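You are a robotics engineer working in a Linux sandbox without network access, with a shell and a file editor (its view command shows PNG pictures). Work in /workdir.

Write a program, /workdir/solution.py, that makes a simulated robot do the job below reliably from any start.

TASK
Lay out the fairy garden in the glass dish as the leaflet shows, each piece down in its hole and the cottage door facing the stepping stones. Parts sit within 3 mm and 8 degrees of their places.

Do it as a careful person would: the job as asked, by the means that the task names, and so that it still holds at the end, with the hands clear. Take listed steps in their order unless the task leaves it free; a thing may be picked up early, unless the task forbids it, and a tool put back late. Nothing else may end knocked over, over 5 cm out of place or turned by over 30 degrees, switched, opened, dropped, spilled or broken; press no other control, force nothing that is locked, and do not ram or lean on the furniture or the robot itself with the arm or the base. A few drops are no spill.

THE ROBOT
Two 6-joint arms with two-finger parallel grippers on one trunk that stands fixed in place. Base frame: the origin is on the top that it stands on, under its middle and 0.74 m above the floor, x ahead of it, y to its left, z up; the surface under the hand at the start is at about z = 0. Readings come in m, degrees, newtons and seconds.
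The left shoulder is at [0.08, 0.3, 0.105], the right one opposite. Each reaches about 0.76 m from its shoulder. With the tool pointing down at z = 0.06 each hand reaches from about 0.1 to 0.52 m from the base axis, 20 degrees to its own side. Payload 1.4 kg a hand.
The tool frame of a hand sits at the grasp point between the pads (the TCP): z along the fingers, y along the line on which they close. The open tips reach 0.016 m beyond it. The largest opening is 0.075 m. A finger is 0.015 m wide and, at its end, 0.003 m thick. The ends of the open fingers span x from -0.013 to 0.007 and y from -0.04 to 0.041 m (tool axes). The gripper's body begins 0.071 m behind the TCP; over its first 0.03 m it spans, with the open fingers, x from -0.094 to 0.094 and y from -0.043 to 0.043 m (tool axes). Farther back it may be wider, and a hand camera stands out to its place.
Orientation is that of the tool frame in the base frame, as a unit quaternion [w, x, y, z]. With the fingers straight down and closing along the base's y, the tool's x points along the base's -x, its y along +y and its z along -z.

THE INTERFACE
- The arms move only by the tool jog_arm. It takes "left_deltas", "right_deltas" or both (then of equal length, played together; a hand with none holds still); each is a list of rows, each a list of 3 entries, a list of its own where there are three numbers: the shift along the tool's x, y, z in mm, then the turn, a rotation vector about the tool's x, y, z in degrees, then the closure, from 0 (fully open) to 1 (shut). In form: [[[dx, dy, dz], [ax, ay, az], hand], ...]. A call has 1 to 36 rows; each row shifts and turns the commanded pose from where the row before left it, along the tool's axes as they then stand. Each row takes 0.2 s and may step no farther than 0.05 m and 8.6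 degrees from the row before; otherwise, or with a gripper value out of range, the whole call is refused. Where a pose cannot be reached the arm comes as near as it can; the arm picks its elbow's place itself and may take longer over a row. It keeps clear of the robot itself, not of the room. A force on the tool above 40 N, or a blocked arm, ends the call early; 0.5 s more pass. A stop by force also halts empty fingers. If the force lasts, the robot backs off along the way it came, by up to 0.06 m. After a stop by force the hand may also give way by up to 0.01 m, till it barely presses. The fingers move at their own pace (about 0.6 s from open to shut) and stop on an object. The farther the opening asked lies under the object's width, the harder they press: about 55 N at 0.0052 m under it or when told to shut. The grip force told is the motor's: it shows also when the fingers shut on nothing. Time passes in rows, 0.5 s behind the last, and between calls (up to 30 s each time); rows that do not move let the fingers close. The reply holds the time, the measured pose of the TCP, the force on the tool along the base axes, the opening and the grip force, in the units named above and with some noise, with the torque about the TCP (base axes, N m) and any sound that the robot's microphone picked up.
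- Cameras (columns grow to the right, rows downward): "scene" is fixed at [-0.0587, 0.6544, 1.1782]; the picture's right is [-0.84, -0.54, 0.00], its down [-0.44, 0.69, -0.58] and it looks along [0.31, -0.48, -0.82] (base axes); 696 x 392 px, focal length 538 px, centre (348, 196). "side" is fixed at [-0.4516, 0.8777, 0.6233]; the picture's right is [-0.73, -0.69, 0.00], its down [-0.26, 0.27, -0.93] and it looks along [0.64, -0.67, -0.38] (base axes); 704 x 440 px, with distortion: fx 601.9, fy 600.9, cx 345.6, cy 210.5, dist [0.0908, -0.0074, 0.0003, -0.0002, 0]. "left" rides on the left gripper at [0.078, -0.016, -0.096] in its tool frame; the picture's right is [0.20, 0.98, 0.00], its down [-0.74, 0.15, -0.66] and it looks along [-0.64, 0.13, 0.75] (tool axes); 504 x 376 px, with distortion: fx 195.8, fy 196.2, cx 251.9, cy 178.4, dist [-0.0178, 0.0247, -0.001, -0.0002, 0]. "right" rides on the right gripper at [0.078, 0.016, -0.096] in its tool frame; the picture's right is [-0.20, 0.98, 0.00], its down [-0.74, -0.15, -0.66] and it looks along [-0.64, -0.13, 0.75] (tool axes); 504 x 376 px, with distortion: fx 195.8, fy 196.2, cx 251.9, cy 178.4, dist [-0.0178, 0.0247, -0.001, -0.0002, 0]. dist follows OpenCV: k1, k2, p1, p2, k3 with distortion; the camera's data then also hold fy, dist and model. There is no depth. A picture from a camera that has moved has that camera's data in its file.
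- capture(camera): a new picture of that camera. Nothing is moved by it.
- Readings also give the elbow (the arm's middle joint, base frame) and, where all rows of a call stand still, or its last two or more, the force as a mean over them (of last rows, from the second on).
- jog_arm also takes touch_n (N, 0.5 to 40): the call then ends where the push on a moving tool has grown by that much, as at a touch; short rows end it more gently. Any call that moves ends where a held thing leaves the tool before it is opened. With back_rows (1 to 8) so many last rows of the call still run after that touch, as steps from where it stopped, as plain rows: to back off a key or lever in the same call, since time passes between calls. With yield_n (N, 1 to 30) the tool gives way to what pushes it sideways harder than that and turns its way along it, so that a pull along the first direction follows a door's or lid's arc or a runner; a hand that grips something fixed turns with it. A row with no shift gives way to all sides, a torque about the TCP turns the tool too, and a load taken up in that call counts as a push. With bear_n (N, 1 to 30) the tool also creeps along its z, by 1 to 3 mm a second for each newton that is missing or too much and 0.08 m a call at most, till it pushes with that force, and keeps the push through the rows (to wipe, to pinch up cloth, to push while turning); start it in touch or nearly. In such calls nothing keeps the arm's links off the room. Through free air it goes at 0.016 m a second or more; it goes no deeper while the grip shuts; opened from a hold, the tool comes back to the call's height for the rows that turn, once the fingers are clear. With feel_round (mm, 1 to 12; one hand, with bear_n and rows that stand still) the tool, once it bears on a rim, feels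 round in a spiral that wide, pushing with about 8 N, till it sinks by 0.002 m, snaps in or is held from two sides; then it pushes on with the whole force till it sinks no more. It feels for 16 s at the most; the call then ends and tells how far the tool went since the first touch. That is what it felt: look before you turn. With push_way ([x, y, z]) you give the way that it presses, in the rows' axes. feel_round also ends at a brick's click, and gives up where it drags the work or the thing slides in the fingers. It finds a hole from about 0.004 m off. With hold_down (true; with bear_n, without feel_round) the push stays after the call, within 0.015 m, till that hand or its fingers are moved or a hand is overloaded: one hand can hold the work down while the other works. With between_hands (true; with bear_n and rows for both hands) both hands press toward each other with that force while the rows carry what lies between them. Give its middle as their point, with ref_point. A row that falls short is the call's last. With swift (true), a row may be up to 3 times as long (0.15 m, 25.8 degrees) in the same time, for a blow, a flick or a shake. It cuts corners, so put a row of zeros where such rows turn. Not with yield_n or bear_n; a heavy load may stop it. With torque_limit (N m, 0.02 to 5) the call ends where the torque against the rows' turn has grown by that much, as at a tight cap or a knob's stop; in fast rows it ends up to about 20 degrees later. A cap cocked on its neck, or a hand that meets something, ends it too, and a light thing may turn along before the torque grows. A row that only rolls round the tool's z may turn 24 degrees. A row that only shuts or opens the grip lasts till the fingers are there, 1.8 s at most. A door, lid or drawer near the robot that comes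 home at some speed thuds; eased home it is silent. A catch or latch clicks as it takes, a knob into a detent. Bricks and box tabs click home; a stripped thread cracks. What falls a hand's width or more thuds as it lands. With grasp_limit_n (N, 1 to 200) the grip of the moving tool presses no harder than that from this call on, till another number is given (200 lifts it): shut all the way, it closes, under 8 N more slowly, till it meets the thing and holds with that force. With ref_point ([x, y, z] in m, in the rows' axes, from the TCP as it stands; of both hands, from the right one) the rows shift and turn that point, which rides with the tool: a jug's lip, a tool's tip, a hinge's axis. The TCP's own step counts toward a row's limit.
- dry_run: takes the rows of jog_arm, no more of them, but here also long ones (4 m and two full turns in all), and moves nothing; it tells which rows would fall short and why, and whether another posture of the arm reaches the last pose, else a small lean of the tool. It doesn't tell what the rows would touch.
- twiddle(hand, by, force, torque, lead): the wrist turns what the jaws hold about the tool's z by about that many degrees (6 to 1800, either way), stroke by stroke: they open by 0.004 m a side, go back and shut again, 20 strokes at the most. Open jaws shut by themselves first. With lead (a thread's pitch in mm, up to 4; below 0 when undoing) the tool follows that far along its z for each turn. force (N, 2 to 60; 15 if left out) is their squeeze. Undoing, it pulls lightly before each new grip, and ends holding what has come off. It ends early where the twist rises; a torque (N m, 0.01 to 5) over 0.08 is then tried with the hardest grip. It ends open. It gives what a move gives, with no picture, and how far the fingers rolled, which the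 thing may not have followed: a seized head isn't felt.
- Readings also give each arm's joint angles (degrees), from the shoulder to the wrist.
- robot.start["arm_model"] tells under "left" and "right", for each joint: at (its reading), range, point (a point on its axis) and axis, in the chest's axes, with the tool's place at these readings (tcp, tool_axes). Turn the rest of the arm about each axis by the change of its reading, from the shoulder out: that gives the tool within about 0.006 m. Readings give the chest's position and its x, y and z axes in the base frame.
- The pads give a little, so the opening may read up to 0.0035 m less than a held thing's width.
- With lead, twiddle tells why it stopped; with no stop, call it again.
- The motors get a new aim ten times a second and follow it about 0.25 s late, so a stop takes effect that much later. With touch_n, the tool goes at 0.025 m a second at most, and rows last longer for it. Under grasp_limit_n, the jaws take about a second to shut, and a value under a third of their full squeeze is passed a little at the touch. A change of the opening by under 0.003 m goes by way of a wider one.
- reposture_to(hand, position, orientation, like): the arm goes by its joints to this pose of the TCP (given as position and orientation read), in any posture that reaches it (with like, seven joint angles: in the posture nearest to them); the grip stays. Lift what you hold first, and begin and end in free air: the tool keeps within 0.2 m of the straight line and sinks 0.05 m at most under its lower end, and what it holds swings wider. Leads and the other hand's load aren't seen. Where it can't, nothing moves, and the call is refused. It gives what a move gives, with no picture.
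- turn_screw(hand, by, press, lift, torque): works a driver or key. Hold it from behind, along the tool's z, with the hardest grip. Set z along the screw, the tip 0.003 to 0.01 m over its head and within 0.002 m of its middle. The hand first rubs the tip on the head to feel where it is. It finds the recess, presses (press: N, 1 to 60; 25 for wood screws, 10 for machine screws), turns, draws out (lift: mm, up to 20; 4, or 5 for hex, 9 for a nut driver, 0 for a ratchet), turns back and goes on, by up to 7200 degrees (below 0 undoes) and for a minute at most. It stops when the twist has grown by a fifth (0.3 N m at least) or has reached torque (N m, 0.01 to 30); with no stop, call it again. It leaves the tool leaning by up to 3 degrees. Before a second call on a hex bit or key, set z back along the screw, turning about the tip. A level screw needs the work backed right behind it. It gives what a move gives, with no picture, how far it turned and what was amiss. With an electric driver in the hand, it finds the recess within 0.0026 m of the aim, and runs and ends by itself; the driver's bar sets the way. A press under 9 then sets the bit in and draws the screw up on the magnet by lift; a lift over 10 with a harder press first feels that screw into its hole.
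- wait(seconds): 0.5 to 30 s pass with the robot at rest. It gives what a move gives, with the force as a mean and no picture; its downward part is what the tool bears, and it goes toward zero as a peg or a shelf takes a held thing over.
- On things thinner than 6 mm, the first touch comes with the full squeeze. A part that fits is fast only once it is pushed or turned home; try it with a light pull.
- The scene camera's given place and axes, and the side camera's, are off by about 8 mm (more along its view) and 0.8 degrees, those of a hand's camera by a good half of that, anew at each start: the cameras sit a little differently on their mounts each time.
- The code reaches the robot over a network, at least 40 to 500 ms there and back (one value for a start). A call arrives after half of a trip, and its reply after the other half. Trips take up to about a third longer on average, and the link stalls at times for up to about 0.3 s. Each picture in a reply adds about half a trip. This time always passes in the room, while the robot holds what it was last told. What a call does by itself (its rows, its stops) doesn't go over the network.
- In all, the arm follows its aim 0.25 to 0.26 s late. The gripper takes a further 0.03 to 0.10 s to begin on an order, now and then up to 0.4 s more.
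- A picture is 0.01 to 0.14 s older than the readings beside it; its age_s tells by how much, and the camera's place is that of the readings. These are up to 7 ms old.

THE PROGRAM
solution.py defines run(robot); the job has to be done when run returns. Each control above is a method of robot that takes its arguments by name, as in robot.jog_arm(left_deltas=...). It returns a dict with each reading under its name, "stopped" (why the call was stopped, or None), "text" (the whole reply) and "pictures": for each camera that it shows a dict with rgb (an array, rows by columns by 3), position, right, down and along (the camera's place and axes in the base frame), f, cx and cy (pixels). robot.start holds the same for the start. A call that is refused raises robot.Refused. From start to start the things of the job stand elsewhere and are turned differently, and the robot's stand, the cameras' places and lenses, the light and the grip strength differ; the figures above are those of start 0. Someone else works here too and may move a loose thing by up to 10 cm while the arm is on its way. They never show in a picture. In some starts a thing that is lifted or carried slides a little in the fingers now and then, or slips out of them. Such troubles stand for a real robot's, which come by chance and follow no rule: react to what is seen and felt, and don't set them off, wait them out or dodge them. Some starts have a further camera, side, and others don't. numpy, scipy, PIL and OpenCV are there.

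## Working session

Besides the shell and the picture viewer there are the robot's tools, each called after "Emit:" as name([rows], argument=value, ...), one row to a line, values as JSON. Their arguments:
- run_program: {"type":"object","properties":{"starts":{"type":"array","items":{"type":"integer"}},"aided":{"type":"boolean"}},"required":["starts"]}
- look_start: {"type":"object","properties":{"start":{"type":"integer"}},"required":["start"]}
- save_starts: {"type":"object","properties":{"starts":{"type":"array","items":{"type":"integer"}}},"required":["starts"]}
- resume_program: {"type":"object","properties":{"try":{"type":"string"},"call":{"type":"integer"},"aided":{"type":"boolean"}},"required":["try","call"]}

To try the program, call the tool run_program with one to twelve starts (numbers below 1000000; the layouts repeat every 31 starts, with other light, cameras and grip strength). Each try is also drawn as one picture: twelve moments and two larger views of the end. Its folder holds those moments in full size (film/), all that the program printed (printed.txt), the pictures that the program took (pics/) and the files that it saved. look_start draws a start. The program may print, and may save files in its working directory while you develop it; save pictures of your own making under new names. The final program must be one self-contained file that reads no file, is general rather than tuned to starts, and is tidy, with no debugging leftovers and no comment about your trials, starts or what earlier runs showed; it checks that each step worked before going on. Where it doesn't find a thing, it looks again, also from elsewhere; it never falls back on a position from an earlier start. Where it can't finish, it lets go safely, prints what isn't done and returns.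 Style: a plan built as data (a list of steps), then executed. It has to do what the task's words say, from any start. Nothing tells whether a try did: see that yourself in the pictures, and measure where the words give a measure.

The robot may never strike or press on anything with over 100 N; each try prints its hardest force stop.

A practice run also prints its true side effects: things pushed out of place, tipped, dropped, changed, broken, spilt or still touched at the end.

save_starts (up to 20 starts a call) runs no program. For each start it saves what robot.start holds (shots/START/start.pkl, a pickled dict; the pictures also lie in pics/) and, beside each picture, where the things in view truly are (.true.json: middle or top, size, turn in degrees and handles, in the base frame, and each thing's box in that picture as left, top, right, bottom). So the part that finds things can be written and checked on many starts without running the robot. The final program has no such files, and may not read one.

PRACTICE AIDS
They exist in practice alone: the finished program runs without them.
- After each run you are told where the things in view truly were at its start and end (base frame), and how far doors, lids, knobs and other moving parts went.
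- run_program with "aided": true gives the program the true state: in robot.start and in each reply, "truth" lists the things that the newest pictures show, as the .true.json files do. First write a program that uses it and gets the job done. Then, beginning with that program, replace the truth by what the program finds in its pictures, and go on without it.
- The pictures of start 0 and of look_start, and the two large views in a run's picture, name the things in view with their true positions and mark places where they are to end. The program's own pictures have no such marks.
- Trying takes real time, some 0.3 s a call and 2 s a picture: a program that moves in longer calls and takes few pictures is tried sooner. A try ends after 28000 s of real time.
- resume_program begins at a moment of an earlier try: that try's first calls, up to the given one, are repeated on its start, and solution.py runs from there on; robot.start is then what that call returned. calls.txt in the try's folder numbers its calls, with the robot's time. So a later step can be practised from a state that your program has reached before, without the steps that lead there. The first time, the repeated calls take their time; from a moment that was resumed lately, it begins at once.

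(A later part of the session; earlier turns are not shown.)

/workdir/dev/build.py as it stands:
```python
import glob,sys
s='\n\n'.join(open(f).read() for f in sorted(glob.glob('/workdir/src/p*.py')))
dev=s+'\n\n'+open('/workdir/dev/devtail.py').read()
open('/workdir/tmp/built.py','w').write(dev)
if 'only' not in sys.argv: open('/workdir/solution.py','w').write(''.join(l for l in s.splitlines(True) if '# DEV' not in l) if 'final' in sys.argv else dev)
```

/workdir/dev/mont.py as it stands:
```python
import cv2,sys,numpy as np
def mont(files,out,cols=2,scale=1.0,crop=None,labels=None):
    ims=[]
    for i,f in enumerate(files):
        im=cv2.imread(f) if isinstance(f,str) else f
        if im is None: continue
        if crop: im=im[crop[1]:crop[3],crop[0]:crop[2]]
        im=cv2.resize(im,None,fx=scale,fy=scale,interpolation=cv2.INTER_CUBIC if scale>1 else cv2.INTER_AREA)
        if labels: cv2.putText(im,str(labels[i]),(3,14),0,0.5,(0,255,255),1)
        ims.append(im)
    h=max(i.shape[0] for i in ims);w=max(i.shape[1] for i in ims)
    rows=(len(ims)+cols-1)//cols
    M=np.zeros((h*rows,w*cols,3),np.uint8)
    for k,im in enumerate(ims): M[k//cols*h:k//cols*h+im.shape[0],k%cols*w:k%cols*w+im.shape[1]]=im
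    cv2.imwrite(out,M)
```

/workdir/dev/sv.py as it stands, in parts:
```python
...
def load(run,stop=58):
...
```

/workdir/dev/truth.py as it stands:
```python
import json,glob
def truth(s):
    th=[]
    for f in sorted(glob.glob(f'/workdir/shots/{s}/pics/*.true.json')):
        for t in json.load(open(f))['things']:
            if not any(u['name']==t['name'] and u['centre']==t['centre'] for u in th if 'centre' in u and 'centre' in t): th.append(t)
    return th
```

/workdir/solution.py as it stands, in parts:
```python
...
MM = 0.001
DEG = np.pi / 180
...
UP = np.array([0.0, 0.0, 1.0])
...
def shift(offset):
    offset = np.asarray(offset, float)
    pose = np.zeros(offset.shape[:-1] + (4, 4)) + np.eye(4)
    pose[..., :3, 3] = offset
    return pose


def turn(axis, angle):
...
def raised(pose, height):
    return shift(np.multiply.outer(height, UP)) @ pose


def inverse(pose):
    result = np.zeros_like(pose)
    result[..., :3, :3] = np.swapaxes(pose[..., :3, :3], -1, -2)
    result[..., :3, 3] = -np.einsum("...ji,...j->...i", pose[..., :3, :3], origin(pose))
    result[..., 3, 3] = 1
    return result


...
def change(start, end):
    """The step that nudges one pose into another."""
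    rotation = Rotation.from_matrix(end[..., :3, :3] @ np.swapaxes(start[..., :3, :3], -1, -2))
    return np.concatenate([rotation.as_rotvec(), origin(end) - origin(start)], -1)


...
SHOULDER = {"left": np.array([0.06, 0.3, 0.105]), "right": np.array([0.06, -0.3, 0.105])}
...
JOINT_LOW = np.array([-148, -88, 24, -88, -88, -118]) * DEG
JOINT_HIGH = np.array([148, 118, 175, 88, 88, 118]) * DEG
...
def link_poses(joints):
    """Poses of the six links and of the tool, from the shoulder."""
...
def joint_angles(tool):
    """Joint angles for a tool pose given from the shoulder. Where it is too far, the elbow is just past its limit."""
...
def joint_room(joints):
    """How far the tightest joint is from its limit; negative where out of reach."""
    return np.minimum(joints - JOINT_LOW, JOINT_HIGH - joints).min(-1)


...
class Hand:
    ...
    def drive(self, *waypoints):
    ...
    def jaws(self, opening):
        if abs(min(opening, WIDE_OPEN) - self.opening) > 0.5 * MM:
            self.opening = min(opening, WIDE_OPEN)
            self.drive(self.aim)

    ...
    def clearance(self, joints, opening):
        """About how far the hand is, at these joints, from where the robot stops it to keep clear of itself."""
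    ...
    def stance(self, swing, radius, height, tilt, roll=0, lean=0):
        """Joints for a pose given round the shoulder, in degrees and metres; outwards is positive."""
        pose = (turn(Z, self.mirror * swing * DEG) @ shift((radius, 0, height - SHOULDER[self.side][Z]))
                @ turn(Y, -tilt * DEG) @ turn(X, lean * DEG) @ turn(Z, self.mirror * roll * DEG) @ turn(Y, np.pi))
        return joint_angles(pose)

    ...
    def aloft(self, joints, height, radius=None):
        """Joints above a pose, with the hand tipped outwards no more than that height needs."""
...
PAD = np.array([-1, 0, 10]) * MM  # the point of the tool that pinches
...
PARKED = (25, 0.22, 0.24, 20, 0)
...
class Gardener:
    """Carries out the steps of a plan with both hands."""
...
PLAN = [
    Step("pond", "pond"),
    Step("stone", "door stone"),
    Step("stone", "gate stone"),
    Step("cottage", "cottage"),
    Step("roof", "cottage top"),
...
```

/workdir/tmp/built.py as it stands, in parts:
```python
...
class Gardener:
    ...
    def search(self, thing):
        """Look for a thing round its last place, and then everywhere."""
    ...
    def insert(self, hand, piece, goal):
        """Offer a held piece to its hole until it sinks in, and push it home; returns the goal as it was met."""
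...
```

```bash
cd /workdir && cat src/p5*.py
```

```text
# ----------------------------------------------------------------------------- the world

CELL = 4 * MM
TABLE = np.stack(np.meshgrid(np.arange(-0.08, 0.72, CELL), np.arange(-0.8, 1.02, CELL), [0], indexing="ij"), -1)[:, :, 0]
IN_REACH = (TABLE[..., X] > -0.03) & (length(abs(TABLE[..., :2]) - SHOULDER["left"][:2]) < 0.72)
# Scores of a fit: under MISSING a thing is not there, from FOUND on it is, and from SURE on beyond doubt.
MISSING, FOUND, SURE = 0.12, 0.25, 0.42
IN_SLOT = spread(0.5, 1.2, 0.8, 0.2)
Verdict = namedtuple("Verdict", "score evidence pose")


class Thing(Frame):
    """A thing on the table. It is `known` while its place is, and has a `seat` once it is set into its hole."""

    def __init__(self, belief, name):
        super().__init__(belief, None, np.eye(4), np.zeros(6))
        self.name, self.kind, self.shape = name, KINDS[name], KINDS[name].shape
        self.known, self.ever_seen, self.seat = False, False, None
        self.false_leads, self.vain_searches = [], 0

    @property
    def centre(self):
        return self.centre_at(self.pose)

    def centre_at(self, pose):
        return apply(pose, self.shape.centre[None])[0]

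    @property
    def tilt(self):
        return np.arccos(np.clip(self.pose[Z, Z], -1, 1))

    @property
    def held(self):
        return isinstance(self.parent, Tool)

    @property
    def home(self):
        """Whether it stands straight and all the way down in its seat."""
        if not (self.known and self.seat):
            return False
        miss = change(self.seat.local, self.local) / min(self.shape.rough, 1.5)
        return (length(miss[:2]) < 6 * DEG and (abs(miss[Z]) < 7 * DEG or not self.kind.yaws)
                and length(miss[3:5]) < 4 * MM and miss[5] < min(0.5 * self.seat.depth, 5 * MM))

    @property
    def freedom(self):
        """How far it may have shifted between two looks, in its parent's axes."""
        spin, lean = bool(self.kind.yaws), 8 / self.shape.rough
        if self.held:
            return np.array([0.4 * lean * DEG, lean * DEG, 3 * DEG * spin, 3 * MM, 0.3 * MM, 4 * MM])
        if self.seat:
            return spread(lean, 3 * spin, 1.5, 3)
        if self.parent:
            return spread(0, 0, 3, 0)
        if self.tilt > 2 * DEG or self.pose[Z, 3] > 0.03:
            return spread(8, 8, 5, 1.5)
        return spread(0, spin * 0.2 / self.shape.radius, 5, 0)

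    def gap(self, points):
        """About how far each point lies outside the thing."""
        local = apply(inverse(self.pose), points)
        return np.min([(local @ solid.planes[:, :3].T + solid.planes[:, 3]).max(1) for solid in self.shape.solids], 0)

    def slack(self, pose):
        """How far a resting pose that was guessed from a mosaic may be off."""
        across = 4 + 40 * self.shape.radius
        if pose[Z, 3] > 0.04:
            return spread(8, 10, across, 4)
        if pose[Z, Z] < 0.99:
            return spread(8, 10, across, 1)
        return spread(0.05, 7 if self.kind.yaws else 0, across, 0.1)

    def misses_at(self, pose):
        """How often it was sought in vain at that pose."""
        return sum(length(self.centre_at(pose) - lead) < 0.015 for lead in self.false_leads)

    def call_in_question(self):
        self.known = False
        self.false_leads.append(self.centre)

    def put(self, pose, deviations, parent=None, seat=None):
        self.parent, self.local, self.seat = parent, pose, seat
        self.known = self.ever_seen = True
        if self.name in PLANTS:
            self.shape = plant_shape(self.name, seat.depth / MM if seat else 0)
        self.loosen(deviations, keep=0)


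class World:
    """All that the robot knows of the table, and how it learns more from pictures."""

    def __init__(self, names):
        self.belief = Belief()
        self.dish, self.holder = Thing(self.belief, "dish"), Thing(self.belief, "holder")
        self.leaflets = [Thing(self.belief, "leaflet") for _ in range(2)]
        self.pieces = [Thing(self.belief, name) for name in sorted(names, key=list(KINDS).index)]
        self.things = [self.dish, self.holder, *self.leaflets, *self.pieces]
        self.clutter = np.zeros(TABLE.shape[:2], bool)
        self.table_end = 0.34  # how far to the left the table is known to go

    def others(self, thing):
        return [other for other in self.things if other.known and other is not thing]

    def riders(self, piece):
        """The pieces that sit on a piece, from the bottom up."""
        return [rider for other in self.pieces if other.parent is piece for rider in (other, *self.riders(other))]

    def blockers(self, picture, thing, pose):
        """The things that may hide a thing at that pose."""
        sight = thing.centre_at(pose) - picture.eye
        hiding = []
        for other in self.others(thing):
            offset = other.centre - picture.eye
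            aside = offset - sight * np.clip(offset @ sight / (sight @ sight), 0, 1)
            if length(aside) < other.shape.radius + thing.shape.radius:
                hiding.append((other.shape, other.pose))
        return hiding

    def support(self, points, thing):
        """Height of the surface on which a piece would stand at these points."""
        height = np.zeros(points.shape[:-1])
        for base in (self.holder, self.dish):
            if base.known and thing in self.pieces:
                size = base.shape.corners.max(0)
                height[(abs(apply(inverse(base.pose), points))[..., :2] < size[:2]).all(-1)] = size[Z]
        return height

    def observe(self, picture, thing, still=False, weight=1.0):
        """Look for a thing about where it is believed to be, and learn from it if it shows.

        Unless it is taken to be `still`, a shifted pose competes with the believed one.
        Returns the score of the fit, or None if the thing is out of sight.
        """
        picture.refresh()
        if thing is self.dish:
            thing.shape = dish_shape(frozenset(piece.seat.name for piece in self.pieces if piece.seat))
        jacobian, doubt = self.belief.relation(thing, picture.camera)
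        loose = jacobian[:, thing.slots] * thing.freedom
        wide = doubt + loose @ loose.T
        blockers = self.blockers(picture, thing, thing.pose)
        fit = picture.match(thing.shape, thing.pose, doubt, blockers)
        if fit is None or fit.shown < (0.06 if thing is self.dish else 0.25):
            return None
        if not still and fit.shown > 0.25:
            other = picture.match(thing.shape, thing.pose, wide, blockers)
            fit = other if other and other.evidence > 1.12 * fit.evidence else fit
        if fit.score >= FOUND:
            # A held piece always shows the same side, so the error of its apparent size does not average out.
            information, pull = (weight * part for part in tempered(fit, picture, thing.shape, 1.2 if thing.held else 0.25))
            shifted = surprise(doubt, information, pull) > surprise(wide, information, pull) + 4
            if shifted and (weight < 1 or not still): log("    shifted", thing.name, surprise(doubt, information, pull) - surprise(wide, information, pull), weight, change(thing.pose, fit.pose) / spread(1, 1, 1, 1))  # DEV
            if shifted and not still:
                thing.loosen(thing.freedom)
            if not shifted or weight == 1:
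                self.belief.correct(jacobian, information, pull)
                if thing.name == "cottage":
                    self.check_facing(picture, thing, blockers)
        return fit.score

    def feel(self, piece, base, excess):
        """Learn from a touch that a held piece is that much lower than believed over its base."""
        information = np.diag([0, 0, 0, 0, 0, (0.8 * MM) ** -2])
        self.belief.correct(self.belief.relation(piece, base)[0], information, -excess * information[5])

    def review(self, picture, centre, skip):
        """Take the pieces round a point as landmarks; those that are plainly gone are no longer known."""
        for piece in self.pieces:
            if piece.known and piece not in skip and length(piece.centre - centre) < 0.13:
                score = self.observe(picture, piece, still=True, weight=0.3)
                if score is not None and score < MISSING and not piece.seat and self.share(picture, piece, piece.pose) > 0.9:
                    log("    gone", piece.name, score, versus(piece))  # DEV
                    piece.known = False

    @staticmethod
    def check_facing(picture, cottage, blockers):
        """Turn the cottage round in the belief, if a picture shows wall in place of its door or a door on its back."""
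        door = subset(cottage.shape.spots, cottage.shape.spots.paint == PAINT_INDEX["blue"])
        for angle in (0, np.pi):
            pose = cottage.pose @ turn(Z, angle)
            points = apply(pose, door.point)
            head_on = unit(picture.eye - points[0]) @ pose[:3, :3] @ door.face[0]
            if head_on * picture.scale(points[0]) > 280 and picture.sees(points, blockers).mean() > 0.7:
                blue, cream = (picture.sample(picture.paint(paint), picture.project(points)).mean()
                               for paint in ("blue", "cream"))
                if blue > 25 if angle else blue < 5 and cream > 40:
                    log("    flipped", blue, cream)  # DEV
                    cottage.local = cottage.local @ turn(Z, np.pi)
                return

    def share(self, picture, thing, pose):
        """How much of a thing at that pose is in a picture's sight."""
        points = apply(pose, thing.shape.spots.point[::3])
        return picture.sees(points, self.blockers(picture, thing, pose)).mean() if picture.sees(points).any() else 0.0

    def views(self, pictures, thing, pose):
        """The pictures that should show a thing at that pose, the best first."""
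        rated = []
        for picture in pictures:
            size = picture.scale(origin(pose))
            share = self.share(picture, thing, pose) if size * thing.shape.radius > 5 and size > 280 else 0
            rated += [(size * share ** 2, picture)] * int(share > 0.35)
        return [picture for _, picture in sorted(rated, key=lambda pair: -pair[0])]

    @staticmethod
    def mosaic(pictures, paint, heights):
        """A map of the table: how much of a paint the pictures show at these heights."""
        points = (TABLE + np.multiply.outer(heights, UP)).astype(np.float32)
        total, weights = 0.0, 0.02
        for picture in pictures:
            pixels = picture.project(points)
            weight = picture.sample(picture.clear, pixels) * np.minimum(picture.scale(points) / 600, 1) ** 3
            total = total + weight * picture.sample(picture.paint(paint), pixels) / 100
            weights = weights + weight
        return (total / weights).astype(np.float32)

    def guesses(self, pictures, thing, rest):
        """Where a mosaic suggests the thing, resting that way: a list of poses for each spot."""
        paint, height, size = thing.kind.mark
        rest = raised(rest, -apply(rest, thing.shape.corners)[:, Z].min())
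        mark = apply(rest, UP[None] * height * MM)[0]
        floor = self.support(TABLE, thing)
        mosaic = self.mosaic(pictures, paint, floor + mark[Z])
        for other in self.others(thing):
            if other.name == "leaflet" or other.kind.mark[0] == paint:
                cv2.fillConvexPoly(mosaic, cv2.convexHull(cell_of(apply(other.pose, other.shape.corners))[:, ::-1].copy()), 0)
        if np.isscalar(size):
            inner, outer = (cv2.GaussianBlur(mosaic, (0, 0), k * size * MM / CELL) for k in (0.55, 1.3))
            merit, facing = inner - outer, 0 * mosaic
            yaws = np.arange(0, 360, 20) if rest[Z, Z] < 0.99 else np.arange(0, 360 / len(thing.kind.yaws), 18) if thing.kind.yaws else [0]
        else:
            angles = np.arange(-90, 90, 5) if len(size) == 2 else np.arange(-20, 21, 4)
            merits = np.array([cv2.filter2D(mosaic, -1, stencil(size, angle), borderType=cv2.BORDER_CONSTANT) for angle in angles])
            merit, facing, yaws = merits.max(0), angles[merits.argmax(0)], [0, 180][:len(size)]
        peaks = np.argwhere((merit == cv2.dilate(merit, np.ones((7, 7)))) & (merit > max(0.03, 0.3 * merit[IN_REACH].max())) & IN_REACH)
        peaks = sorted(map(tuple, peaks), key=lambda peak: -merit[peak])[:10 if paint == "light" else 4]
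        return [shift(TABLE[peak] + floor[peak] * UP) @ turn(Z, (facing[peak] + np.array(yaws)) * DEG)
                @ shift(mark * (-1, -1, 0)) @ rest for peak in peaks]

    def weigh(self, pictures, thing, poses):
        """The best of the poses at one spot, and how well the pictures agree on it."""
        views = self.views(pictures, thing, poses[0])[:4]
        if not views:
            return Verdict(0.0, 0.0, poses[0])
        blockers = [self.blockers(view, thing, poses[0]) for view in views]
        doubts = [self.belief.relation(view.camera, self.dish if self.dish.known else None, origin(poses[0]))[1] for view in views]
        slack = np.diag(thing.slack(poses[0]) ** 2)

        def promise(pose):
            return sum(max([merit for merit, _ in view.scan(thing.shape, pose, doubt + slack, hiding)], default=0)
                       for view, doubt, hiding in list(zip(views, doubts, blockers))[:2])

        results = []
        for pose in sorted(poses, key=promise)[-3:] if len(poses) > 3 else poses:
            scores, left = [], slack
            for view, doubt, hiding in zip(views, doubts, blockers):
                fit = view.match(thing.shape, pose, doubt + left, hiding)
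                scores.append(fit[:2] if fit else (0.0, 0.0))
                if fit and fit.score > FOUND:
                    information, pull = tempered(fit, view, thing.shape)
                    gain = left @ np.linalg.inv(np.eye(6) + information @ (doubt + left))
                    pose, left = nudged(pose, gain @ pull), left - gain @ information @ left
            results.append(Verdict(*np.mean(sorted(scores)[-3:], 0) * (1 - 0.3 / len(views) ** 2), pose))
        return max(results, key=lambda verdict: verdict.evidence)

    def find(self, pictures, thing, least, fallen):
        """Search the pictures for a thing, wherever it may be."""
        rests = [turn(X, x * DEG) @ turn(Y, y * DEG) for x, y in ((0, 0), *(thing.kind.tips if fallen else ()))]
        found = [self.weigh(pictures, thing, poses) for rest in rests for poses in self.guesses(pictures, thing, rest)]
        found = [verdict._replace(score=verdict.score - self.suspicion(thing, verdict.pose)) for verdict in found]
        found = [verdict for verdict in found if verdict.score >= least
                 and not self.taken(thing, verdict.pose) and self.steady(thing, verdict.pose)]
        log("find", thing.name, [(round(float(s), 2), round(float(e), 2), *(origin(p) * 1000).round().astype(int).tolist(), int(np.arccos(min(p[2, 2], 1)) / DEG)) for s, e, p in sorted(found, key=lambda r: -r[0])[:4]])  # DEV
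        if not found:
            return

        # The spot is the likeliest one near where the thing was; a thing mostly stands upright.
        def likelihood(verdict):
            away = length(thing.centre_at(verdict.pose) - (thing if thing.ever_seen else self.dish).centre)
            return verdict.score - 0.2 * away - 0.05 * (verdict.pose[Z, Z] < 0.9)

        spot = thing.centre_at(max(found, key=likelihood).pose)
        there = [verdict for verdict in found if length(thing.centre_at(verdict.pose) - spot) < 0.03]
        pose = max(there, key=lambda verdict: verdict.evidence * (1.15 if verdict.pose[Z, Z] > 0.999 else 1)).pose
        thing.put(pose, thing.slack(pose))
        self.study(pictures, thing)

    def suspicion(self, thing, pose):
        """What to take off the score of a find.

        Many pale things pass for a stone, above all for one on its side; what lies far from the dish is hardly of this kit.
        """
        astray = max(length(origin(pose) - self.dish.centre) - 0.52, 0) if thing in self.pieces else 0
        return 0.07 * thing.misses_at(pose) + 0.1 * (thing.name == "stone") * (1 + (pose[Z, Z] < 0.9)) + astray

    def taken(self, thing, pose):
        """Whether a piece at that pose would run into something else."""
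        centre = thing.centre_at(pose)
        return thing in self.pieces and any(
            length(other.centre - centre) < 0.5 * (other.shape.radius + thing.shape.radius) if other in self.pieces
            else other.gap(centre[None])[0] < (5 * MM if other in self.leaflets else -6 * MM)
            for other in self.others(thing))

    def steady(self, thing, pose):
        """Whether a thing could rest like that, by itself or leaning on another."""
        corners = apply(pose, thing.shape.corners)
        feet = corners[corners[:, Z] < corners[:, Z].min() + 5 * MM, :2].astype(np.float32)
        centre = thing.centre_at(pose)[:2]
        return (cv2.pointPolygonTest(cv2.convexHull(feet / MM), tuple(centre / MM), True) > -1.5
                or any(other.gap(corners).min() < 5 * MM for other in self.others(thing)))

    def study(self, pictures, thing):
        """Learn a thing's pose from pictures in which it stood still; returns the best score."""
        scores = [self.observe(picture, thing, still=True) for picture in self.views(pictures, thing, thing.pose)[:10]]
        return max(filter(None, scores), default=0)

    def find_fence(self, pictures, fence):
        """Look for a fence in the holder's slots."""
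        for slot in HOLDER_SLOTS if self.holder.known else ():
            pose = self.holder.pose @ slot
            if not self.taken(fence, pose) and self.stands_at(pictures, fence, pose, 13 * MM):
                fence.put(slot, IN_SLOT, self.holder)
                self.study(pictures, fence)
                return

    def stands_at(self, pictures, thing, pose, tolerance):
        verdict = self.weigh(pictures, thing, [pose])
        log("    stands", thing.name, verdict.score, (origin(verdict.pose) - origin(pose)) / MM)  # DEV
        return verdict.score >= FOUND and length(origin(verdict.pose) - origin(pose)) < tolerance

    def take_stock(self, pictures, least):
        """Find all that is not known: where it was, else standing, else fallen over."""
        for fallen in (False, True):
            for thing in self.things:
                if thing.known or fallen and not thing.kind.tips:
                    continue
                for picture in pictures:
                    picture.refresh()
                if thing.seat and self.stands_at(pictures, thing, thing.pose, 7 * MM):
                    thing.known = True
                    for picture in self.views(pictures, thing, thing.pose)[:3]:
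                        self.observe(picture, thing)
                elif thing.name == "fence":
                    self.find_fence(pictures, thing)
                if not thing.known:
                    top_heavy = "toadstool" in thing.name
                    self.find(pictures, thing, least, fallen or top_heavy or thing.ever_seen)

    def map_clutter(self, pictures):
        """Note the wooden things that are no part of this job."""
        wood = self.mosaic(pictures, "wood", np.full(TABLE.shape[:2], 22 * MM))
        for thing in self.others(None):
            outline = cv2.convexHull(cell_of(apply(thing.pose, thing.shape.corners))[:, ::-1].copy())
            cv2.fillConvexPoly(wood, outline, 0)
            cv2.polylines(wood, [outline], True, 0, 5)
        solid = cv2.morphologyEx((cv2.GaussianBlur(wood, (0, 0), 2) > 0.35).astype(np.uint8), cv2.MORPH_CLOSE, np.ones((9, 9)))
        self.clutter = cv2.morphologyEx(solid, cv2.MORPH_OPEN, np.ones((7, 7))) > 0


def cell_of(points, cell=CELL):
    return ((points[..., :2] - TABLE[0, 0, :2]) / cell).round().astype(np.int32)


@lru_cache(maxsize=None)
def stencil(size, angle):
    """A filter for a rectangle with these half sides, or for the foot of a sheet that wide."""
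    reach = np.arange(-60, 61) * CELL
    x, y, _ = apply(turn(Z, -angle * DEG), grid(reach, reach, [0])).T.reshape(3, len(reach), -1) / MM
    if len(size) == 2:
        outside = np.maximum(abs(x) - size[0], abs(y) - size[1])
    else:
        outside = np.where(x < 60, np.maximum(-x, abs(y) - size[0]), np.inf)
    inner, border = outside < 0, (outside > 0) & (outside < 30)
    return (inner / inner.sum() - border / border.sum()).astype(np.float32)


def tempered(fit, picture, shape, blur=0.25):
    """A fit's information, less what the model's faults take from it, and a blur (px) of the apparent size."""
    centre = apply(fit.pose, shape.centre[None])[0]
    sight, scale = centre - picture.eye, picture.scale(centre)
    size = shape.radius * scale / shape.rough
    noise = block_diag(np.eye(3) * (0.4 / size) ** 2,
                       np.eye(3) * (0.2 * shape.rough / scale) ** 2 + np.outer(sight, sight) * (blur / size) ** 2)
    shrink = np.linalg.inv(np.eye(6) + fit.information @ noise)
    return shrink @ fit.information, shrink @ fit.pull


def surprise(doubt, information, pull):
    """The negative log likelihood of a measurement under a prior, but for a constant."""
    widening = np.eye(6) + information @ doubt
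    return 0.5 * (np.linalg.slogdet(widening)[1] - pull @ doubt @ np.linalg.solve(widening, pull))
```

```bash
cd /workdir && ls runs/023_start5 tmp | head -60; grep -l "probe.pkl" dev/*.py tmp/*.py; python - <<'E'
import sys;sys.path.insert(0,'dev')
from truth import truth
import numpy as np
for s in range(31):
    for t in truth(s):
        if 'centre' not in t: continue
        c=np.array(t['centre'])
        if min(np.hypot(c[0]-.06,abs(c[1])-.3),np.hypot(c[0],c[1]))<.16: print(s,t['name'],(c*1000).round())
E
```

```text
runs/023_start5:
calls.txt
film
film.png
pics
printed.txt
probe.pkl
solution.py

tmp:
D.pkl
H.pkl
M.pkl
V.pkl
V2.pkl
a.png
at_021_start14_336.pkl
at_021_start17_143.pkl
at_021_start18_640.pkl
at_021_start5_227.pkl
b.png
built.py
c.png
ck_011_start3_121.pkl
ck_011_start3_218.pkl
ck_011_start3_727.pkl
door.npy
ds_016_start0.pkl
ds_016_start2.pkl
ds_016_start3.pkl
ds_016_start4.pkl
ds_016_start5.pkl
ds_016_start7.pkl
ds_018_start19.pkl
ds_018_start2.pkl
ds_018_start22.pkl
ds_018_start26.pkl
ds_018_start3.pkl
ds_018_start30.pkl
ds_018_start4.pkl
ds_018_start5.pkl
ds_020_start1.pkl
ds_020_start10.pkl
ds_020_start26.pkl
ds_020_start5.pkl
ds_020_start6.pkl
ds_020_start8.pkl
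ds_020_start9.pkl
ds_021_start14.pkl
ds_021_start17.pkl
ds_021_start18.pkl
f0.txt
f1.txt
ld_021_start12.pkl
ld_021_start17.pkl
ld_021_start18.pkl
ld_021_start20.pkl
ser.pkl
src_019
src_020
dev/e5.py
dev/pb.py
dev/pb6.py
dev/pr.py
0 moss plug [123.  10.  18.]
0 toy cottage [ 190. -247.   21.]
0 red toadstool [ 186. -370.   23.]
1 red toadstool [124. 193.  23.]
2 yellow toadstool [ 217. -314.   23.]
2 cottage roof [ 79. -91.  21.]
3 moss plug [155. 318.  18.]
4 moss plug [144. 385.  18.]
4 toy cottage [128. 197.  21.]
5 stepping stone [148. 336.   8.]
5 toy cottage [115. 158.  21.]
5 red toadstool [ 186. -227.   23.]
5 cottage roof [  33. -120.   21.]
5 chimney pot [ 108. -370.   10.]
6 moss plug [174. 385.  18.]
6 red toadstool [ 111. -177.   23.]
6 cottage roof [ 213. -322.   21.]
7 moss plug [215. 280.  18.]
7 toy cottage [ 182. -338.   21.]
7 chimney pot [ 200. -229.   10.]
8 moss plug [ 55. 134.  18.]
8 button fern [172. 268.  41.]
8 red toadstool [ 197. -233.   23.]
9 toy pond [139. 224.   8.]
9 red toadstool [ 195. -371.   23.]
10 stepping stone [150. 199.   8.]
11 toy cottage [ 201. -234.   21.]
11 red toadstool [136.  -6.  23.]
12 toy pond [158. 188.   8.]
12 moss plug [136.  25.  18.]
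12 toy cottage [ 168. -224.   21.]
13 button fern [185. 334.  41.]
14 moss plug [144. 206.  18.]
15 red toadstool [ 160. -302.   23.]
16 cottage roof [ 206. -347.   21.]
16 chimney pot [ 151. -422.   10.]
17 toy pond [ 72. 169.   8.]
17 toy cottage [109.  81.  21.]
18 stepping stone [ 96. -62.   8.]
18 toy pond [176. 208.   8.]
18 cottage roof [ 195. -322.   21.]
19 moss plug [166. 375.  18.]
19 cottage roof [ 81. -72.  21.]
19 chimney pot [140.  61.  10.]
21 stepping stone [82. 71.  8.]
21 moss plug [190. 304.  18.]
21 red toadstool [ 72. -83.  23.]
21 chimney pot [118.  -2.  10.]
22 stepping stone [179. 245.   8.]
22 button fern [149. 407.  41.]
22 cottage roof [110. -90.  21.]
23 red toadstool [148. 225.  23.]
24 yellow toadstool [136. 213.  23.]
25 toy pond [141. 220.   8.]
25 toy cottage [ 197. -261.   21.]
25 chimney pot [138. -33.  10.]
26 toy cottage [ 180. -348.   21.]
26 red toadstool [ 50. -86.  23.]
27 toy cottage [ 140. -369.   21.]
27 chimney pot [ 203. -302.   10.]
28 cottage roof [ 173. -238.   21.]
28 chimney pot [ 54. -94.  10.]
29 stepping stone [152. 397.   8.]
29 yellow toadstool [110.  -5.  23.]
30 button fern [118. 173.  41.]
30 button fern [160. 345.  41.]
```

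View /workdir/shots/13/pics/000_scene.png

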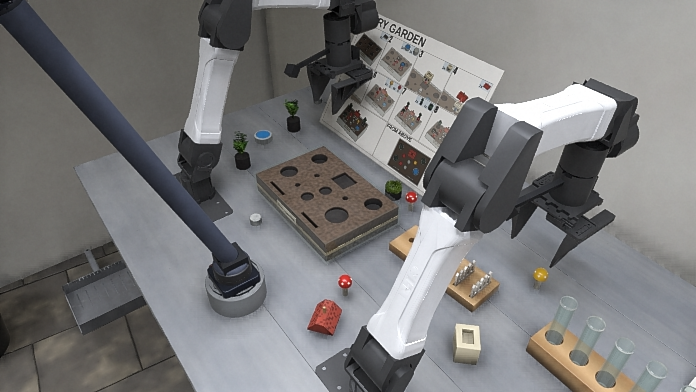

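```bash
cd /workdir && tail -45 runs/023_start5/solution.py; grep -n "FINGER" -A12 src/p2_shapes.py | head -50
```

```text
]


def run(robot):
    gardener = Gardener(robot, PLAN)
    persist(gardener.survey)
    for _ in range(3):
        for step in PLAN:
            gardener.place(step)
        persist(gardener.inspect)
        if all(map(gardener.done, PLAN)):
            break
    persist(gardener.withdraw)
    for step in PLAN:
        if not gardener.done(step):
            print(f"Not done: the {step.piece} is not in its place ({step.seat}).")


import pickle,re
def run(robot):
    g=Gardener(robot,PLAN)
    for h in g.hands: h.drive(h.aloft(h.joints,0.17),h.stance(*PARKED))
    rng=np.random.default_rng(int(abs(robot.start['left_position'][0])*1e5));out=[]
    for h in g.hands:
        n=0;h.jaws(.031)
        while n<420:
            mast=n%4==0
            p=np.array([rng.uniform(-.04,.1),rng.uniform(-.1,.12)*h.mirror,rng.uniform(.012,.09)]) if mast else np.array([rng.uniform(.03,.17),rng.uniform(.14,.46)*h.mirror,rng.choice([.015,rng.uniform(.012,.09)])])
            T=shift(p)@turn(Z,rng.uniform(0,7))@turn(Y,np.pi+rng.uniform(-25,38)*DEG)@turn(X,rng.choice([0,0,0,0,13,-13,26,-26])*DEG)@shift(-PAD)
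            out_=unit(unit((p-(0 if mast else SHOULDER[h.side]))*(1,1,0))+(.5,0,0))
            d=unit(out_+UP*rng.choice([0,1,4]))
            Q=joint_angles(shift(-SHOULDER[h.side])@shift(np.outer([.08,.04,0],d))@T)
            if not joint_room(Q).min()>2*DEG: continue
            C=h.clearance(Q,h.width)
            if C[:2].min()<0 or not -.035<C[2]<.015: continue
            V=raised(T,.13-p[2]);V[0,3]=.25;m=joint_angles(shift(-SHOULDER[h.side])@V)
            m[5]=Q[0,5]
            if not joint_room(m)>2*DEG: continue
            Q=np.vstack([np.linspace(h.aim,m,7)[:-1],np.linspace(m,Q[0],6)[:-1],Q])
            P=link_poses(Q)[-1];st=change(np.eye(4),inverse(P[:-1])@P[1:]);c=1-h.opening/.075
            try: r=robot.dry_run(**{h.side+'_deltas':[[(x[3:]/MM).tolist(),(x[:3]/DEG).tolist(),c] for x in st]})['text']
            except robot.Refused as e: r='refused '+str(e)
            out.append((h.side,Q,(c,h.width),r));n+=1
            if n==260: h.jaws(.065)
    pickle.dump(out,open('probe.pkl','wb'))
149:FINGER = np.array([(16, 5.5, -7.5, -0.2, 2.7), (-10.5, 5.4, -31.1, 1.2, 7.5),
150-                   (-42, 5.5, -59.1, 2.8, 20.5), (-66, 5.5, -80, 4, 25)])
151-
152-
153-@lru_cache
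154-def fingers_shape(opening):
155-    """The gripper as its own camera sees it."""
156-    parts = [Solid(box(45, 50, -120, -64, x=-40), trust=0)]
157-    for side in (1, -1):
158-        cuts = np.array([[(x, side * (y + opening / 2), z) for x in (front, back) for y in (inner, outer)]
159:                         for z, front, back, inner, outer in FINGER])
160-        parts += [Solid(np.vstack(pair), "dark", trust=0) for pair in itertools.pairwise(cuts)]
161-        parts.append(Stroke([cuts[2, 2], cuts[0, 2], cuts[0, 0], *cuts[:3, 1]], (1, 0, 0)))
162-    return Shape(*parts)
```

```bash
cd /workdir && python dev/build.py final && cat >> solution.py <<'E'


import pickle,re
def run(robot):
    g=Gardener(robot,PLAN)
    for h in g.hands: h.drive(h.aloft(h.joints,0.17),h.stance(*PARKED))
    out=[]
    for h,p,sl in ((g.hands[1],(.106,-.372,.015),(0,13,-13,26,-26,39,-39)),(g.hands[0],(-.013,.07,.015),(0,13,-13))):
        h.jaws(.031);p=np.array(p)
        for yaw,pitch,s in itertools.product(range(0,360,15),range(-50,51,10) if h.side=='right' else range(-45,46,15),sl):
            T=shift(p)@turn(Z,yaw*DEG)@turn(Y,np.pi+pitch*DEG)@turn(X,s*DEG)@shift(-PAD)
            Q=joint_angles(shift(-SHOULDER[h.side])@shift(np.outer([.06,.03,0],UP))@T)
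            if not joint_room(Q).min()>2*DEG: continue
            C=h.clearance(Q,h.width)
            if C.min()<-.03: continue
            V=raised(T,.13-p[2]);V[0,3]=.25 if h.side=='right' else .06;V[1,3]+=0 if h.side=='right' else .04;m=joint_angles(shift(-SHOULDER[h.side])@V)
            m[5]=Q[0,5];m=np.clip(m,JOINT_LOW+.05,JOINT_HIGH-.05)
            Q=np.vstack([np.linspace(h.aim,m,7)[:-1],np.linspace(m,Q[0],6)[:-1],Q])
            P=link_poses(Q)[-1];st=change(np.eye(4),inverse(P[:-1])@P[1:]);c=1-h.opening/.075
            try: r=robot.dry_run(**{h.side+'_deltas':[[(x[3:]/MM).tolist(),(x[:3]/DEG).tolist(),c] for x in st]})['text']
            except robot.Refused as e: r='refused '+str(e)
            out.append((h.side,Q,(c,h.width),r,(yaw,pitch,s),C))
    pickle.dump(out,open('probe.pkl','wb'));print(len(out))
E
```

```text
(no output)
```

Emit:
run_program(starts=[5], aided=true)

```text
start 5: the program ran to its end; ended at 114 s after 594 calls; force stops 0; side effects: none; picture: runs/024_start5/film.png
truly, at the start (base frame, m): planting dish middle [0.255, 0.1, 0.028], turned -90.0 degrees; stepping stone middle [0.148, 0.336, 0.008], turned -147.0 degrees; stepping stone middle [0.255, 0.44, 0.008], turned -58.0 degrees; toy pond middle [0.406, 0.207, 0.008], turned 178.0 degrees; moss plug middle [0.156, 0.453, 0.018], turned 169.0 degrees; toy cottage middle [0.115, 0.158, 0.021], turned 71.0 degrees; button fern middle [0.396, 0.112, 0.041], turned -63.0 degrees; button fern middle [0.347, 0.406, 0.041], turned -38.0 degrees; red toadstool middle [0.172, -0.124, 0.023], turned -51.0 degrees; red toadstool middle [0.186, -0.227, 0.023], turned 180.0 degrees; yellow toadstool middle [0.408, 0.04, 0.023], turned 110.0 degrees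; picket fence middle [0.282, -0.227, 0.03], turned -30.0 degrees; picket fence middle [0.264, -0.257, 0.03], turned -30.0 degrees; cottage roof middle [0.033, -0.12, 0.021], turned -130.0 degrees; chimney pot middle [0.108, -0.37, 0.01], turned 49.0 degrees; glass tube middle [0.345, -0.397, 0.066], turned -90.0 degrees
truly, at the end (base frame, m): planting dish middle [0.255, 0.1, 0.028], turned -90.0 degrees; stepping stone middle [0.148, 0.336, 0.008], turned -147.0 degrees; stepping stone middle [0.255, 0.44, 0.008], turned -58.0 degrees; toy pond middle [0.406, 0.207, 0.008], turned 178.0 degrees; moss plug middle [0.156, 0.453, 0.018], turned 169.0 degrees; toy cottage middle [0.115, 0.158, 0.021], turned 71.0 degrees; button fern middle [0.396, 0.112, 0.041], turned -63.0 degrees; button fern middle [0.347, 0.406, 0.041], turned -38.0 degrees; red toadstool middle [0.172, -0.124, 0.023], turned -51.0 degrees; red toadstool middle [0.186, -0.227, 0.023], turned 180.0 degrees; yellow toadstool middle [0.408, 0.04, 0.023], turned 110.0 degrees; picket fence middle [0.282, -0.227, 0.03], turned -30.0 degrees; picket fence middle [0.264, -0.257, 0.03], turned -30.0 degrees; cottage roof middle [0.033, -0.12, 0.021], turned -130.0 degrees; chimney pot middle [0.108, -0.37, 0.01], turned 49.0 degrees; glass tube middle [0.345, -0.397, 0.066], turned -90.0 degrees
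590
```

```bash
cd /workdir/dev && cat > pb9.py <<'E'
from core import *
import re
D=pickle.load(open('/workdir/runs/024_start5/probe.pkl','rb'))
R={}
for side,Q,c,r,(yaw,pitch,s),C in D:
    m=re.search(r'\(row (\d+): ([^;]*); short by ([\d.]+)',r)
    R.setdefault((side,s,yaw),[]).append(f"{pitch}:"+('OK' if not m else f"{m[1]}/{float(m[3])*1000:.0f}"+('' if 'body' in m[2] else '?'))+f"({C[2]*1000:.0f})")
for k in sorted(R): print(*k,' '.join(R[k]))
E
python pb9.py
```

```text
left -13 0 0:7/14(-12) 15:9/16(-11) 30:11/17(-20) 45:12/24(-17)
left -13 15 0:8/16(-16) 15:9/5(-10) 30:12/29(-16) 45:12/11(-8)
left -13 30 15:10/9(-20) 30:12/9(-9) 45:12/8(-4)
left -13 45 45:12/9(-8)
left -13 120 30:OK(8) 45:6/6(9)
left -13 135 0:13/31(4) 15:13/31(5) 30:13/26(5)
left -13 150 -30:12/9(-7) -15:12/7(-2) 0:12/5(3) 15:12/4(4) 30:13/32(4)
left -13 165 -45:12/10(-7) -30:12/8(-2) -15:12/7(-0) 0:12/5(3) 15:12/4(4) 30:12/4(4) 45:12/5(4)
left -13 180 -45:12/10(1) -30:12/8(4) -15:12/7(4) 0:12/5(4) 15:12/5(4) 30:12/6(4) 45:5/16(3)
left -13 195 -45:12/10(4) -30:12/7(3) -15:11/4(1) 0:9/8(-5) 15:12/6(-3) 30:6/53(-5) 45:5/6(-6)
left -13 210 -45:12/6(-6) -30:12/5(2) -15:10/10(-2) 0:8/9(-5) 15:6/27(-8) 30:6/46(-11)
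left -13 225 -45:6/34(-26) -30:13/32(2) -15:10/14(-4) 0:7/6(-8)
left -13 240 -45:6/28(-16) -30:12/6(4) -15:10/22(-13) 0:7/13(-19)
left -13 255 -45:OK(13) -30:OK(6) -15:9/13(-10)
left -13 270 -45:OK(12) -30:OK(1) -15:8/3(-8)
left -13 285 -45:OK(4) -30:10/13(-1) -15:8/5(-14)
left -13 300 -45:OK(2) -30:9/14(-5) -15:9/21(-22)
left -13 315 -45:11/12(-2) -30:8/13(-7)
left -13 330 -45:7/12(-4) -30:7/12(-22) 0:10/6(-20)
left -13 345 0:10/7(-19) 15:11/21(-23) 30:10/4(-23)
left 0 0 -15:10/12(-5) 0:12/9(-5) 15:12/10(-5) 30:12/10(-12) 45:12/10(-10)
left 0 15 0:8/5(-6) 15:10/5(-3) 30:12/9(-1) 45:12/10(-2)
left 0 30 30:12/8(3) 45:12/9(-1)
left 0 120 15:OK(7) 30:OK(7)
left 0 135 0:10/11(-1) 15:12/6(5) 30:12/4(4)
left 0 150 -15:10/4(-15) 0:9/7(-4) 15:12/7(0) 30:12/6(3) 45:12/5(3)
left 0 165 -30:12/14(-10) -15:11/24(-8) 0:9/24(-6) 15:12/9(-3) 30:12/7(-1) 45:5/15(0)
left 0 180 -45:12/12(-12) -30:12/12(-5) -15:11/23(-5) 0:8/14(-5) 15:7/16(-5) 30:6/50(-5) 45:5/5(-5)
left 0 195 -45:12/12(-1) -30:12/11(-6) -15:10/21(-6) 0:8/16(-14) 15:6/21(-12) 30:6/45(-12)
left 0 210 -45:12/7(1) -30:11/17(-3) -15:9/6(-13) 0:8/10(-24)
left 0 225 -45:12/6(-13) -30:11/9(-3) -15:10/19(-16)
left 0 240 -45:6/10(-15) -30:12/30(-0) -15:10/13(-19)
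left 0 255 -45:13/25(-4) -30:13/27(3) -15:9/8(-12) 0:8/14(-30)
left 0 270 -45:OK(15) -30:OK(5) -15:9/3(-11) 0:9/14(-22) 15:8/6(-29)
left 0 285 -45:OK(11) -30:11/17(3) -15:10/9(-13) 0:10/16(-22) 15:9/5(-23)
left 0 300 -45:OK(7) -30:11/11(-0) -15:10/4(-14) 0:10/3(-18) 15:10/9(-23)
left 0 315 -45:OK(3) -30:10/5(-3) -15:10/5(-20) 0:11/10(-15) 15:11/13(-23)
left 0 330 -45:13/33(1) -30:9/4(-6) -15:10/7(-11) 0:12/20(-12) 15:11/4(-23) 30:11/12(-27) 45:11/18(-28)
left 0 345 -30:9/19(-3) -15:10/9(-6) 0:12/9(-11) 15:12/10(-16) 30:12/10(-17) 45:12/17(-21)
left 13 0 -15:12/20(4) 0:12/5(4) 15:12/6(4) 30:12/7(1) 45:12/9(1)
left 13 15 15:12/5(4) 30:12/6(4) 45:12/8(4)
left 13 105 30:OK(9)
left 13 120 15:13/8(-12) 30:OK(6)
left 13 135 0:7/5(-11) 15:12/10(-1) 30:12/9(4) 45:12/6(4)
left 13 150 15:7/14(-7) 30:12/10(-3) 45:5/18(0)
left 13 165 -30:8/7(-16) 15:6/33(-10) 30:6/57(-8)
left 13 180 -45:10/11(-19) -30:9/17(-15) -15:8/12(-26)
left 13 195 -45:11/15(-12) -30:9/4(-13) -15:8/8(-17)
left 13 210 -45:12/29(-4) -30:10/8(-9) -15:9/14(-18)
left 13 225 -45:12/10(-2) -30:11/15(-17) -15:10/19(-11)
left 13 240 -45:12/7(-19) -30:12/30(-5) -15:10/20(-18) 0:8/12(-20)
left 13 255 -45:8/3(-21) -30:13/25(-1) -15:10/19(-13) 0:9/20(-23)
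left 13 270 -45:OK(9) -30:OK(1) -15:10/8(-10) 0:10/19(-19) 15:9/9(-24)
left 13 285 -45:OK(13) -30:OK(6) -15:11/14(-13) 0:10/3(-20) 15:10/11(-21)
left 13 300 -45:OK(9) -30:13/19(4) -15:12/30(-10) 0:11/8(-15) 15:11/14(-18)
left 13 315 -45:OK(6) -30:OK(2) -15:13/20(-4) 0:12/12(-12) 15:12/29(-18)
left 13 330 -45:13/20(5) -30:13/29(2) -15:13/31(-2) 0:13/31(-5) 15:12/13(-18) 30:12/21(-22) 45:12/30(-22)
left 13 345 -45:13/31(4) -30:13/31(3) -15:13/33(1) 0:12/5(-5) 15:12/6(-9) 30:12/6(-10) 45:12/7(-13)
right -39 75 50:11/4(-8)
right -39 90 40:11/14(-9) 50:11/13(-9)
right -39 105 50:11/31(-17)
right -39 270 30:8/19(-30) 40:9/30(-30) 50:9/5(-30)
right -39 285 30:10/25(-30)
right -39 300 -10:10/10(-26) 0:10/15(-25) 10:12/30(-23) 20:11/5(-22)
right -39 315 0:12/30(-16) 10:12/30(-16)
right -26 0 0:12/25(2) 10:12/25(-1) 20:12/24(-3)
right -26 15 10:12/23(-3) 20:12/23(-2)
right -26 45 30:12/14(-8) 40:12/15(-7)
right -26 60 30:12/15(-10) 40:12/16(-9) 50:11/5(-9)
right -26 75 30:11/16(-10) 40:11/14(-10) 50:11/19(-10)
right -26 90 40:11/27(-14) 50:11/28(-14)
right -26 240 10:9/19(-29) 20:10/6(-30)
right -26 255 30:10/7(-29) 40:11/8(-26) 50:11/13(-26)
right -26 270 30:10/10(-24) 40:11/18(-22)
right -26 285 20:10/10(-26) 30:11/23(-21) 40:11/12(-22)
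right -26 300 -10:10/23(-27) 0:10/7(-23) 10:11/17(-28) 20:11/7(-21) 30:12/30(-18)
right -26 315 -20:12/29(-21) -10:11/12(-19) 0:12/27(-17) 10:12/29(-15) 20:12/28(-14) 30:12/30(-13)
right -26 330 -20:12/30(-14) -10:12/28(-12) 0:12/29(-11) 10:12/27(-10) 20:12/28(-9)
right -26 345 -10:12/27(-10) 0:12/27(-7) 10:12/27(-4) 20:12/26(-6)
right -13 0 -20:11/11(-13) -10:11/9(-10) 0:11/7(-3) 10:12/21(-0) 20:12/21(-1) 30:12/20(-2) 40:12/19(-3)
right -13 15 -10:11/8(-6) 0:11/6(-3) 10:12/27(-3) 20:12/18(-3) 30:12/16(-3) 40:12/15(-3)
right -13 30 -10:11/6(-9) 0:11/4(-7) 10:12/28(-7) 20:12/16(-7) 30:12/16(-7) 40:12/18(-6) 50:12/19(-6)
right -13 45 0:11/8(-9) 10:11/6(-10) 20:11/3(-10) 30:11/4(-9) 40:11/5(-9) 50:11/6(-9)
right -13 60 10:11/15(-11) 20:11/14(-11) 30:11/12(-11) 40:11/17(-11) 50:11/20(-10)
right -13 75 30:11/28(-17) 40:11/29(-17) 50:11/34(-14)
right -13 240 0:11/19(-27) 10:11/15(-27) 20:11/11(-26) 30:11/5(-27) 50:12/31(-30)
right -13 255 -10:11/18(-26) 0:11/14(-20) 10:11/8(-19) 20:12/30(-22) 30:12/26(-21) 40:12/25(-20) 50:12/28(-20)
right -13 270 -20:9/6(-29) -10:11/11(-23) 0:11/6(-23) 10:12/25(-24) 20:12/26(-22) 30:12/24(-17) 40:12/24(-17)
right -13 285 20:11/11(-25) 30:12/26(-16) 40:12/25(-16)
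right -13 300 20:11/12(-18) 30:12/30(-14)
right -13 315 -10:10/4(-30) 0:11/16(-24) 20:12/27(-21) 30:12/26(-10)
right -13 330 -20:11/10(-19) -10:12/28(-16) 0:12/25(-13) 10:12/24(-11) 20:12/25(-12) 30:12/25(-9)
right -13 345 -20:11/12(-18) -10:11/6(-10) 0:12/28(-7) 10:12/24(-4) 20:12/22(-5) 30:12/22(-6)
right 0 0 -10:11/19(-23) 0:11/10(-14) 10:11/4(-5) 20:12/19(-6) 30:12/17(-11) 40:12/17(-9) 50:12/17(-4)
right 0 15 -20:11/19(-20) -10:11/19(-20) 0:11/15(-18) 10:11/10(-12) 20:11/5(-4) 30:12/25(-5) 40:12/19(-7) 50:12/28(-8)
right 0 30 -10:11/17(-12) 0:11/14(-14) 10:11/10(-14) 20:11/10(-11) 30:11/9(-8) 40:11/9(-8) 50:11/6(-8)
right 0 45 -10:11/17(-21) 0:11/18(-17) 10:11/16(-16) 20:11/15(-16) 30:11/20(-13) 40:11/21(-10) 50:11/20(-10)
right 0 60 0:11/25(-27) 10:11/25(-25) 20:11/25(-27) 30:11/29(-27) 40:11/34(-25) 50:11/36(-18)
right 0 195 0:11/19(-23) 10:11/17(-26) 20:11/15(-30)
right 0 210 -10:11/17(-18) 0:11/14(-23) 10:11/11(-28)
right 0 225 -20:11/20(-17) -10:11/20(-19) 0:11/14(-23) 10:11/9(-28) 20:11/6(-29) 40:12/22(-30)
right 0 240 -20:11/24(-26) -10:11/19(-23) 0:11/13(-23) 10:11/7(-25) 20:12/30(-23) 30:12/21(-22) 40:12/21(-23) 50:12/23(-24)
right 0 255 -20:11/20(-29) -10:11/15(-19) 0:11/9(-19) 10:11/3(-17) 20:12/21(-17) 30:12/21(-17) 40:12/21(-17)
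right 0 270 -20:11/15(-24) -10:11/9(-13) 0:11/3(-13) 10:12/21(-13) 20:12/22(-13) 30:12/22(-13) 40:12/21(-13)
right 0 285 -20:11/9(-22) -10:12/27(-17) 0:12/21(-14) 10:12/21(-18) 20:12/22(-13) 30:12/22(-12) 40:12/21(-11)
right 0 300 20:12/28(-20) 30:12/22(-11)
right 0 315 10:11/22(-28) 20:11/11(-17) 30:12/30(-10) 40:12/24(-10)
right 0 330 20:11/6(-27) 30:12/24(-14) 40:12/21(-8)
right 0 345 -20:11/21(-27) -10:11/14(-19) 0:11/6(-18) 10:12/22(-16) 20:12/27(-21) 30:12/24(-16) 40:12/17(-8)
right 13 0 0:11/19(-29) 20:11/29(-26) 40:11/22(-26) 50:11/20(-16)
right 13 15 10:11/20(-23) 20:11/18(-22) 30:11/29(-21) 40:11/32(-27) 50:11/33(-25)
right 13 30 20:11/27(-28) 30:11/24(-20) 40:11/36(-22) 50:10/6(-25)
right 13 45 40:10/5(-23) 50:10/21(-26)
right 13 180 20:11/20(-27)
right 13 195 0:11/9(-19) 10:11/9(-24) 20:11/7(-28)
right 13 210 0:11/6(-19) 10:12/29(-24) 20:12/21(-29)
right 13 225 -10:11/8(-16) 0:11/6(-19) 10:11/3(-24) 20:12/18(-27) 30:12/19(-27) 40:12/19(-27)
right 13 240 -20:11/12(-14) -10:11/9(-15) 0:11/7(-19) 10:11/4(-22) 20:12/18(-19) 30:12/18(-19) 40:12/19(-19)
right 13 255 -20:11/14(-17) -10:11/9(-14) 0:11/5(-15) 10:12/17(-14) 20:12/18(-15) 30:12/18(-15)
right 13 270 -30:11/19(-28) -20:11/9(-17) -10:12/27(-10) 0:12/17(-10) 10:12/17(-10) 20:12/17(-10) 30:12/18(-10)
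right 13 285 -20:12/30(-15) -10:12/19(-11) 0:12/17(-11) 10:12/19(-11) 20:12/19(-11) 30:12/20(-11)
right 13 300 -20:12/24(-24) -10:12/20(-15) 0:12/19(-11) 10:12/17(-14) 20:12/19(-11) 30:12/20(-11)
right 13 315 20:11/5(-23) 30:12/21(-9) 40:12/20(-9)
right 13 330 -10:10/26(-30) 20:11/23(-25) 30:11/14(-13) 40:11/5(-6)
right 13 345 30:11/18(-28) 40:11/12(-15)
right 26 0 50:11/41(-23)
right 26 240 0:11/3(-15) 10:12/13(-17) 20:12/14(-16)
right 26 255 -10:12/13(-10) 0:12/11(-11) 10:12/13(-11) 20:12/14(-11)
right 26 270 -20:11/3(-10) -10:12/13(-10) 0:12/11(-10) 10:12/13(-10) 20:12/14(-10)
right 26 285 -20:12/29(-11) -10:12/14(-11) 0:12/14(-11) 10:12/15(-11) 20:12/16(-11) 30:12/16(-10)
right 26 300 -20:12/24(-12) -10:12/15(-11) 0:12/14(-11) 10:12/15(-11) 20:12/15(-10) 30:12/16(-10)
right 26 315 -20:12/28(-25) -10:12/29(-17) 0:12/30(-14) 10:12/26(-13) 20:12/16(-12) 30:12/14(-8)
right 26 330 10:11/26(-28) 30:11/15(-20) 40:11/11(-8)
right 26 345 30:11/38(-29) 40:11/31(-17) 50:11/26(-6)
right 39 0 50:10/22(-27)
right 39 285 0:12/8(-10)
right 39 300 -10:12/10(-10) 0:12/9(-10) 10:12/11(-9) 20:12/12(-9)
right 39 315 -10:12/19(-9) 0:12/10(-9) 10:12/10(-8) 20:12/10(-7) 30:12/10(-6)
right 39 330 -10:11/19(-20) 0:11/23(-19) 10:11/22(-13) 20:11/14(-15) 30:11/14(-14) 40:11/13(-8)
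right 39 345 20:10/6(-25) 40:11/39(-25) 50:11/37(-14)
```

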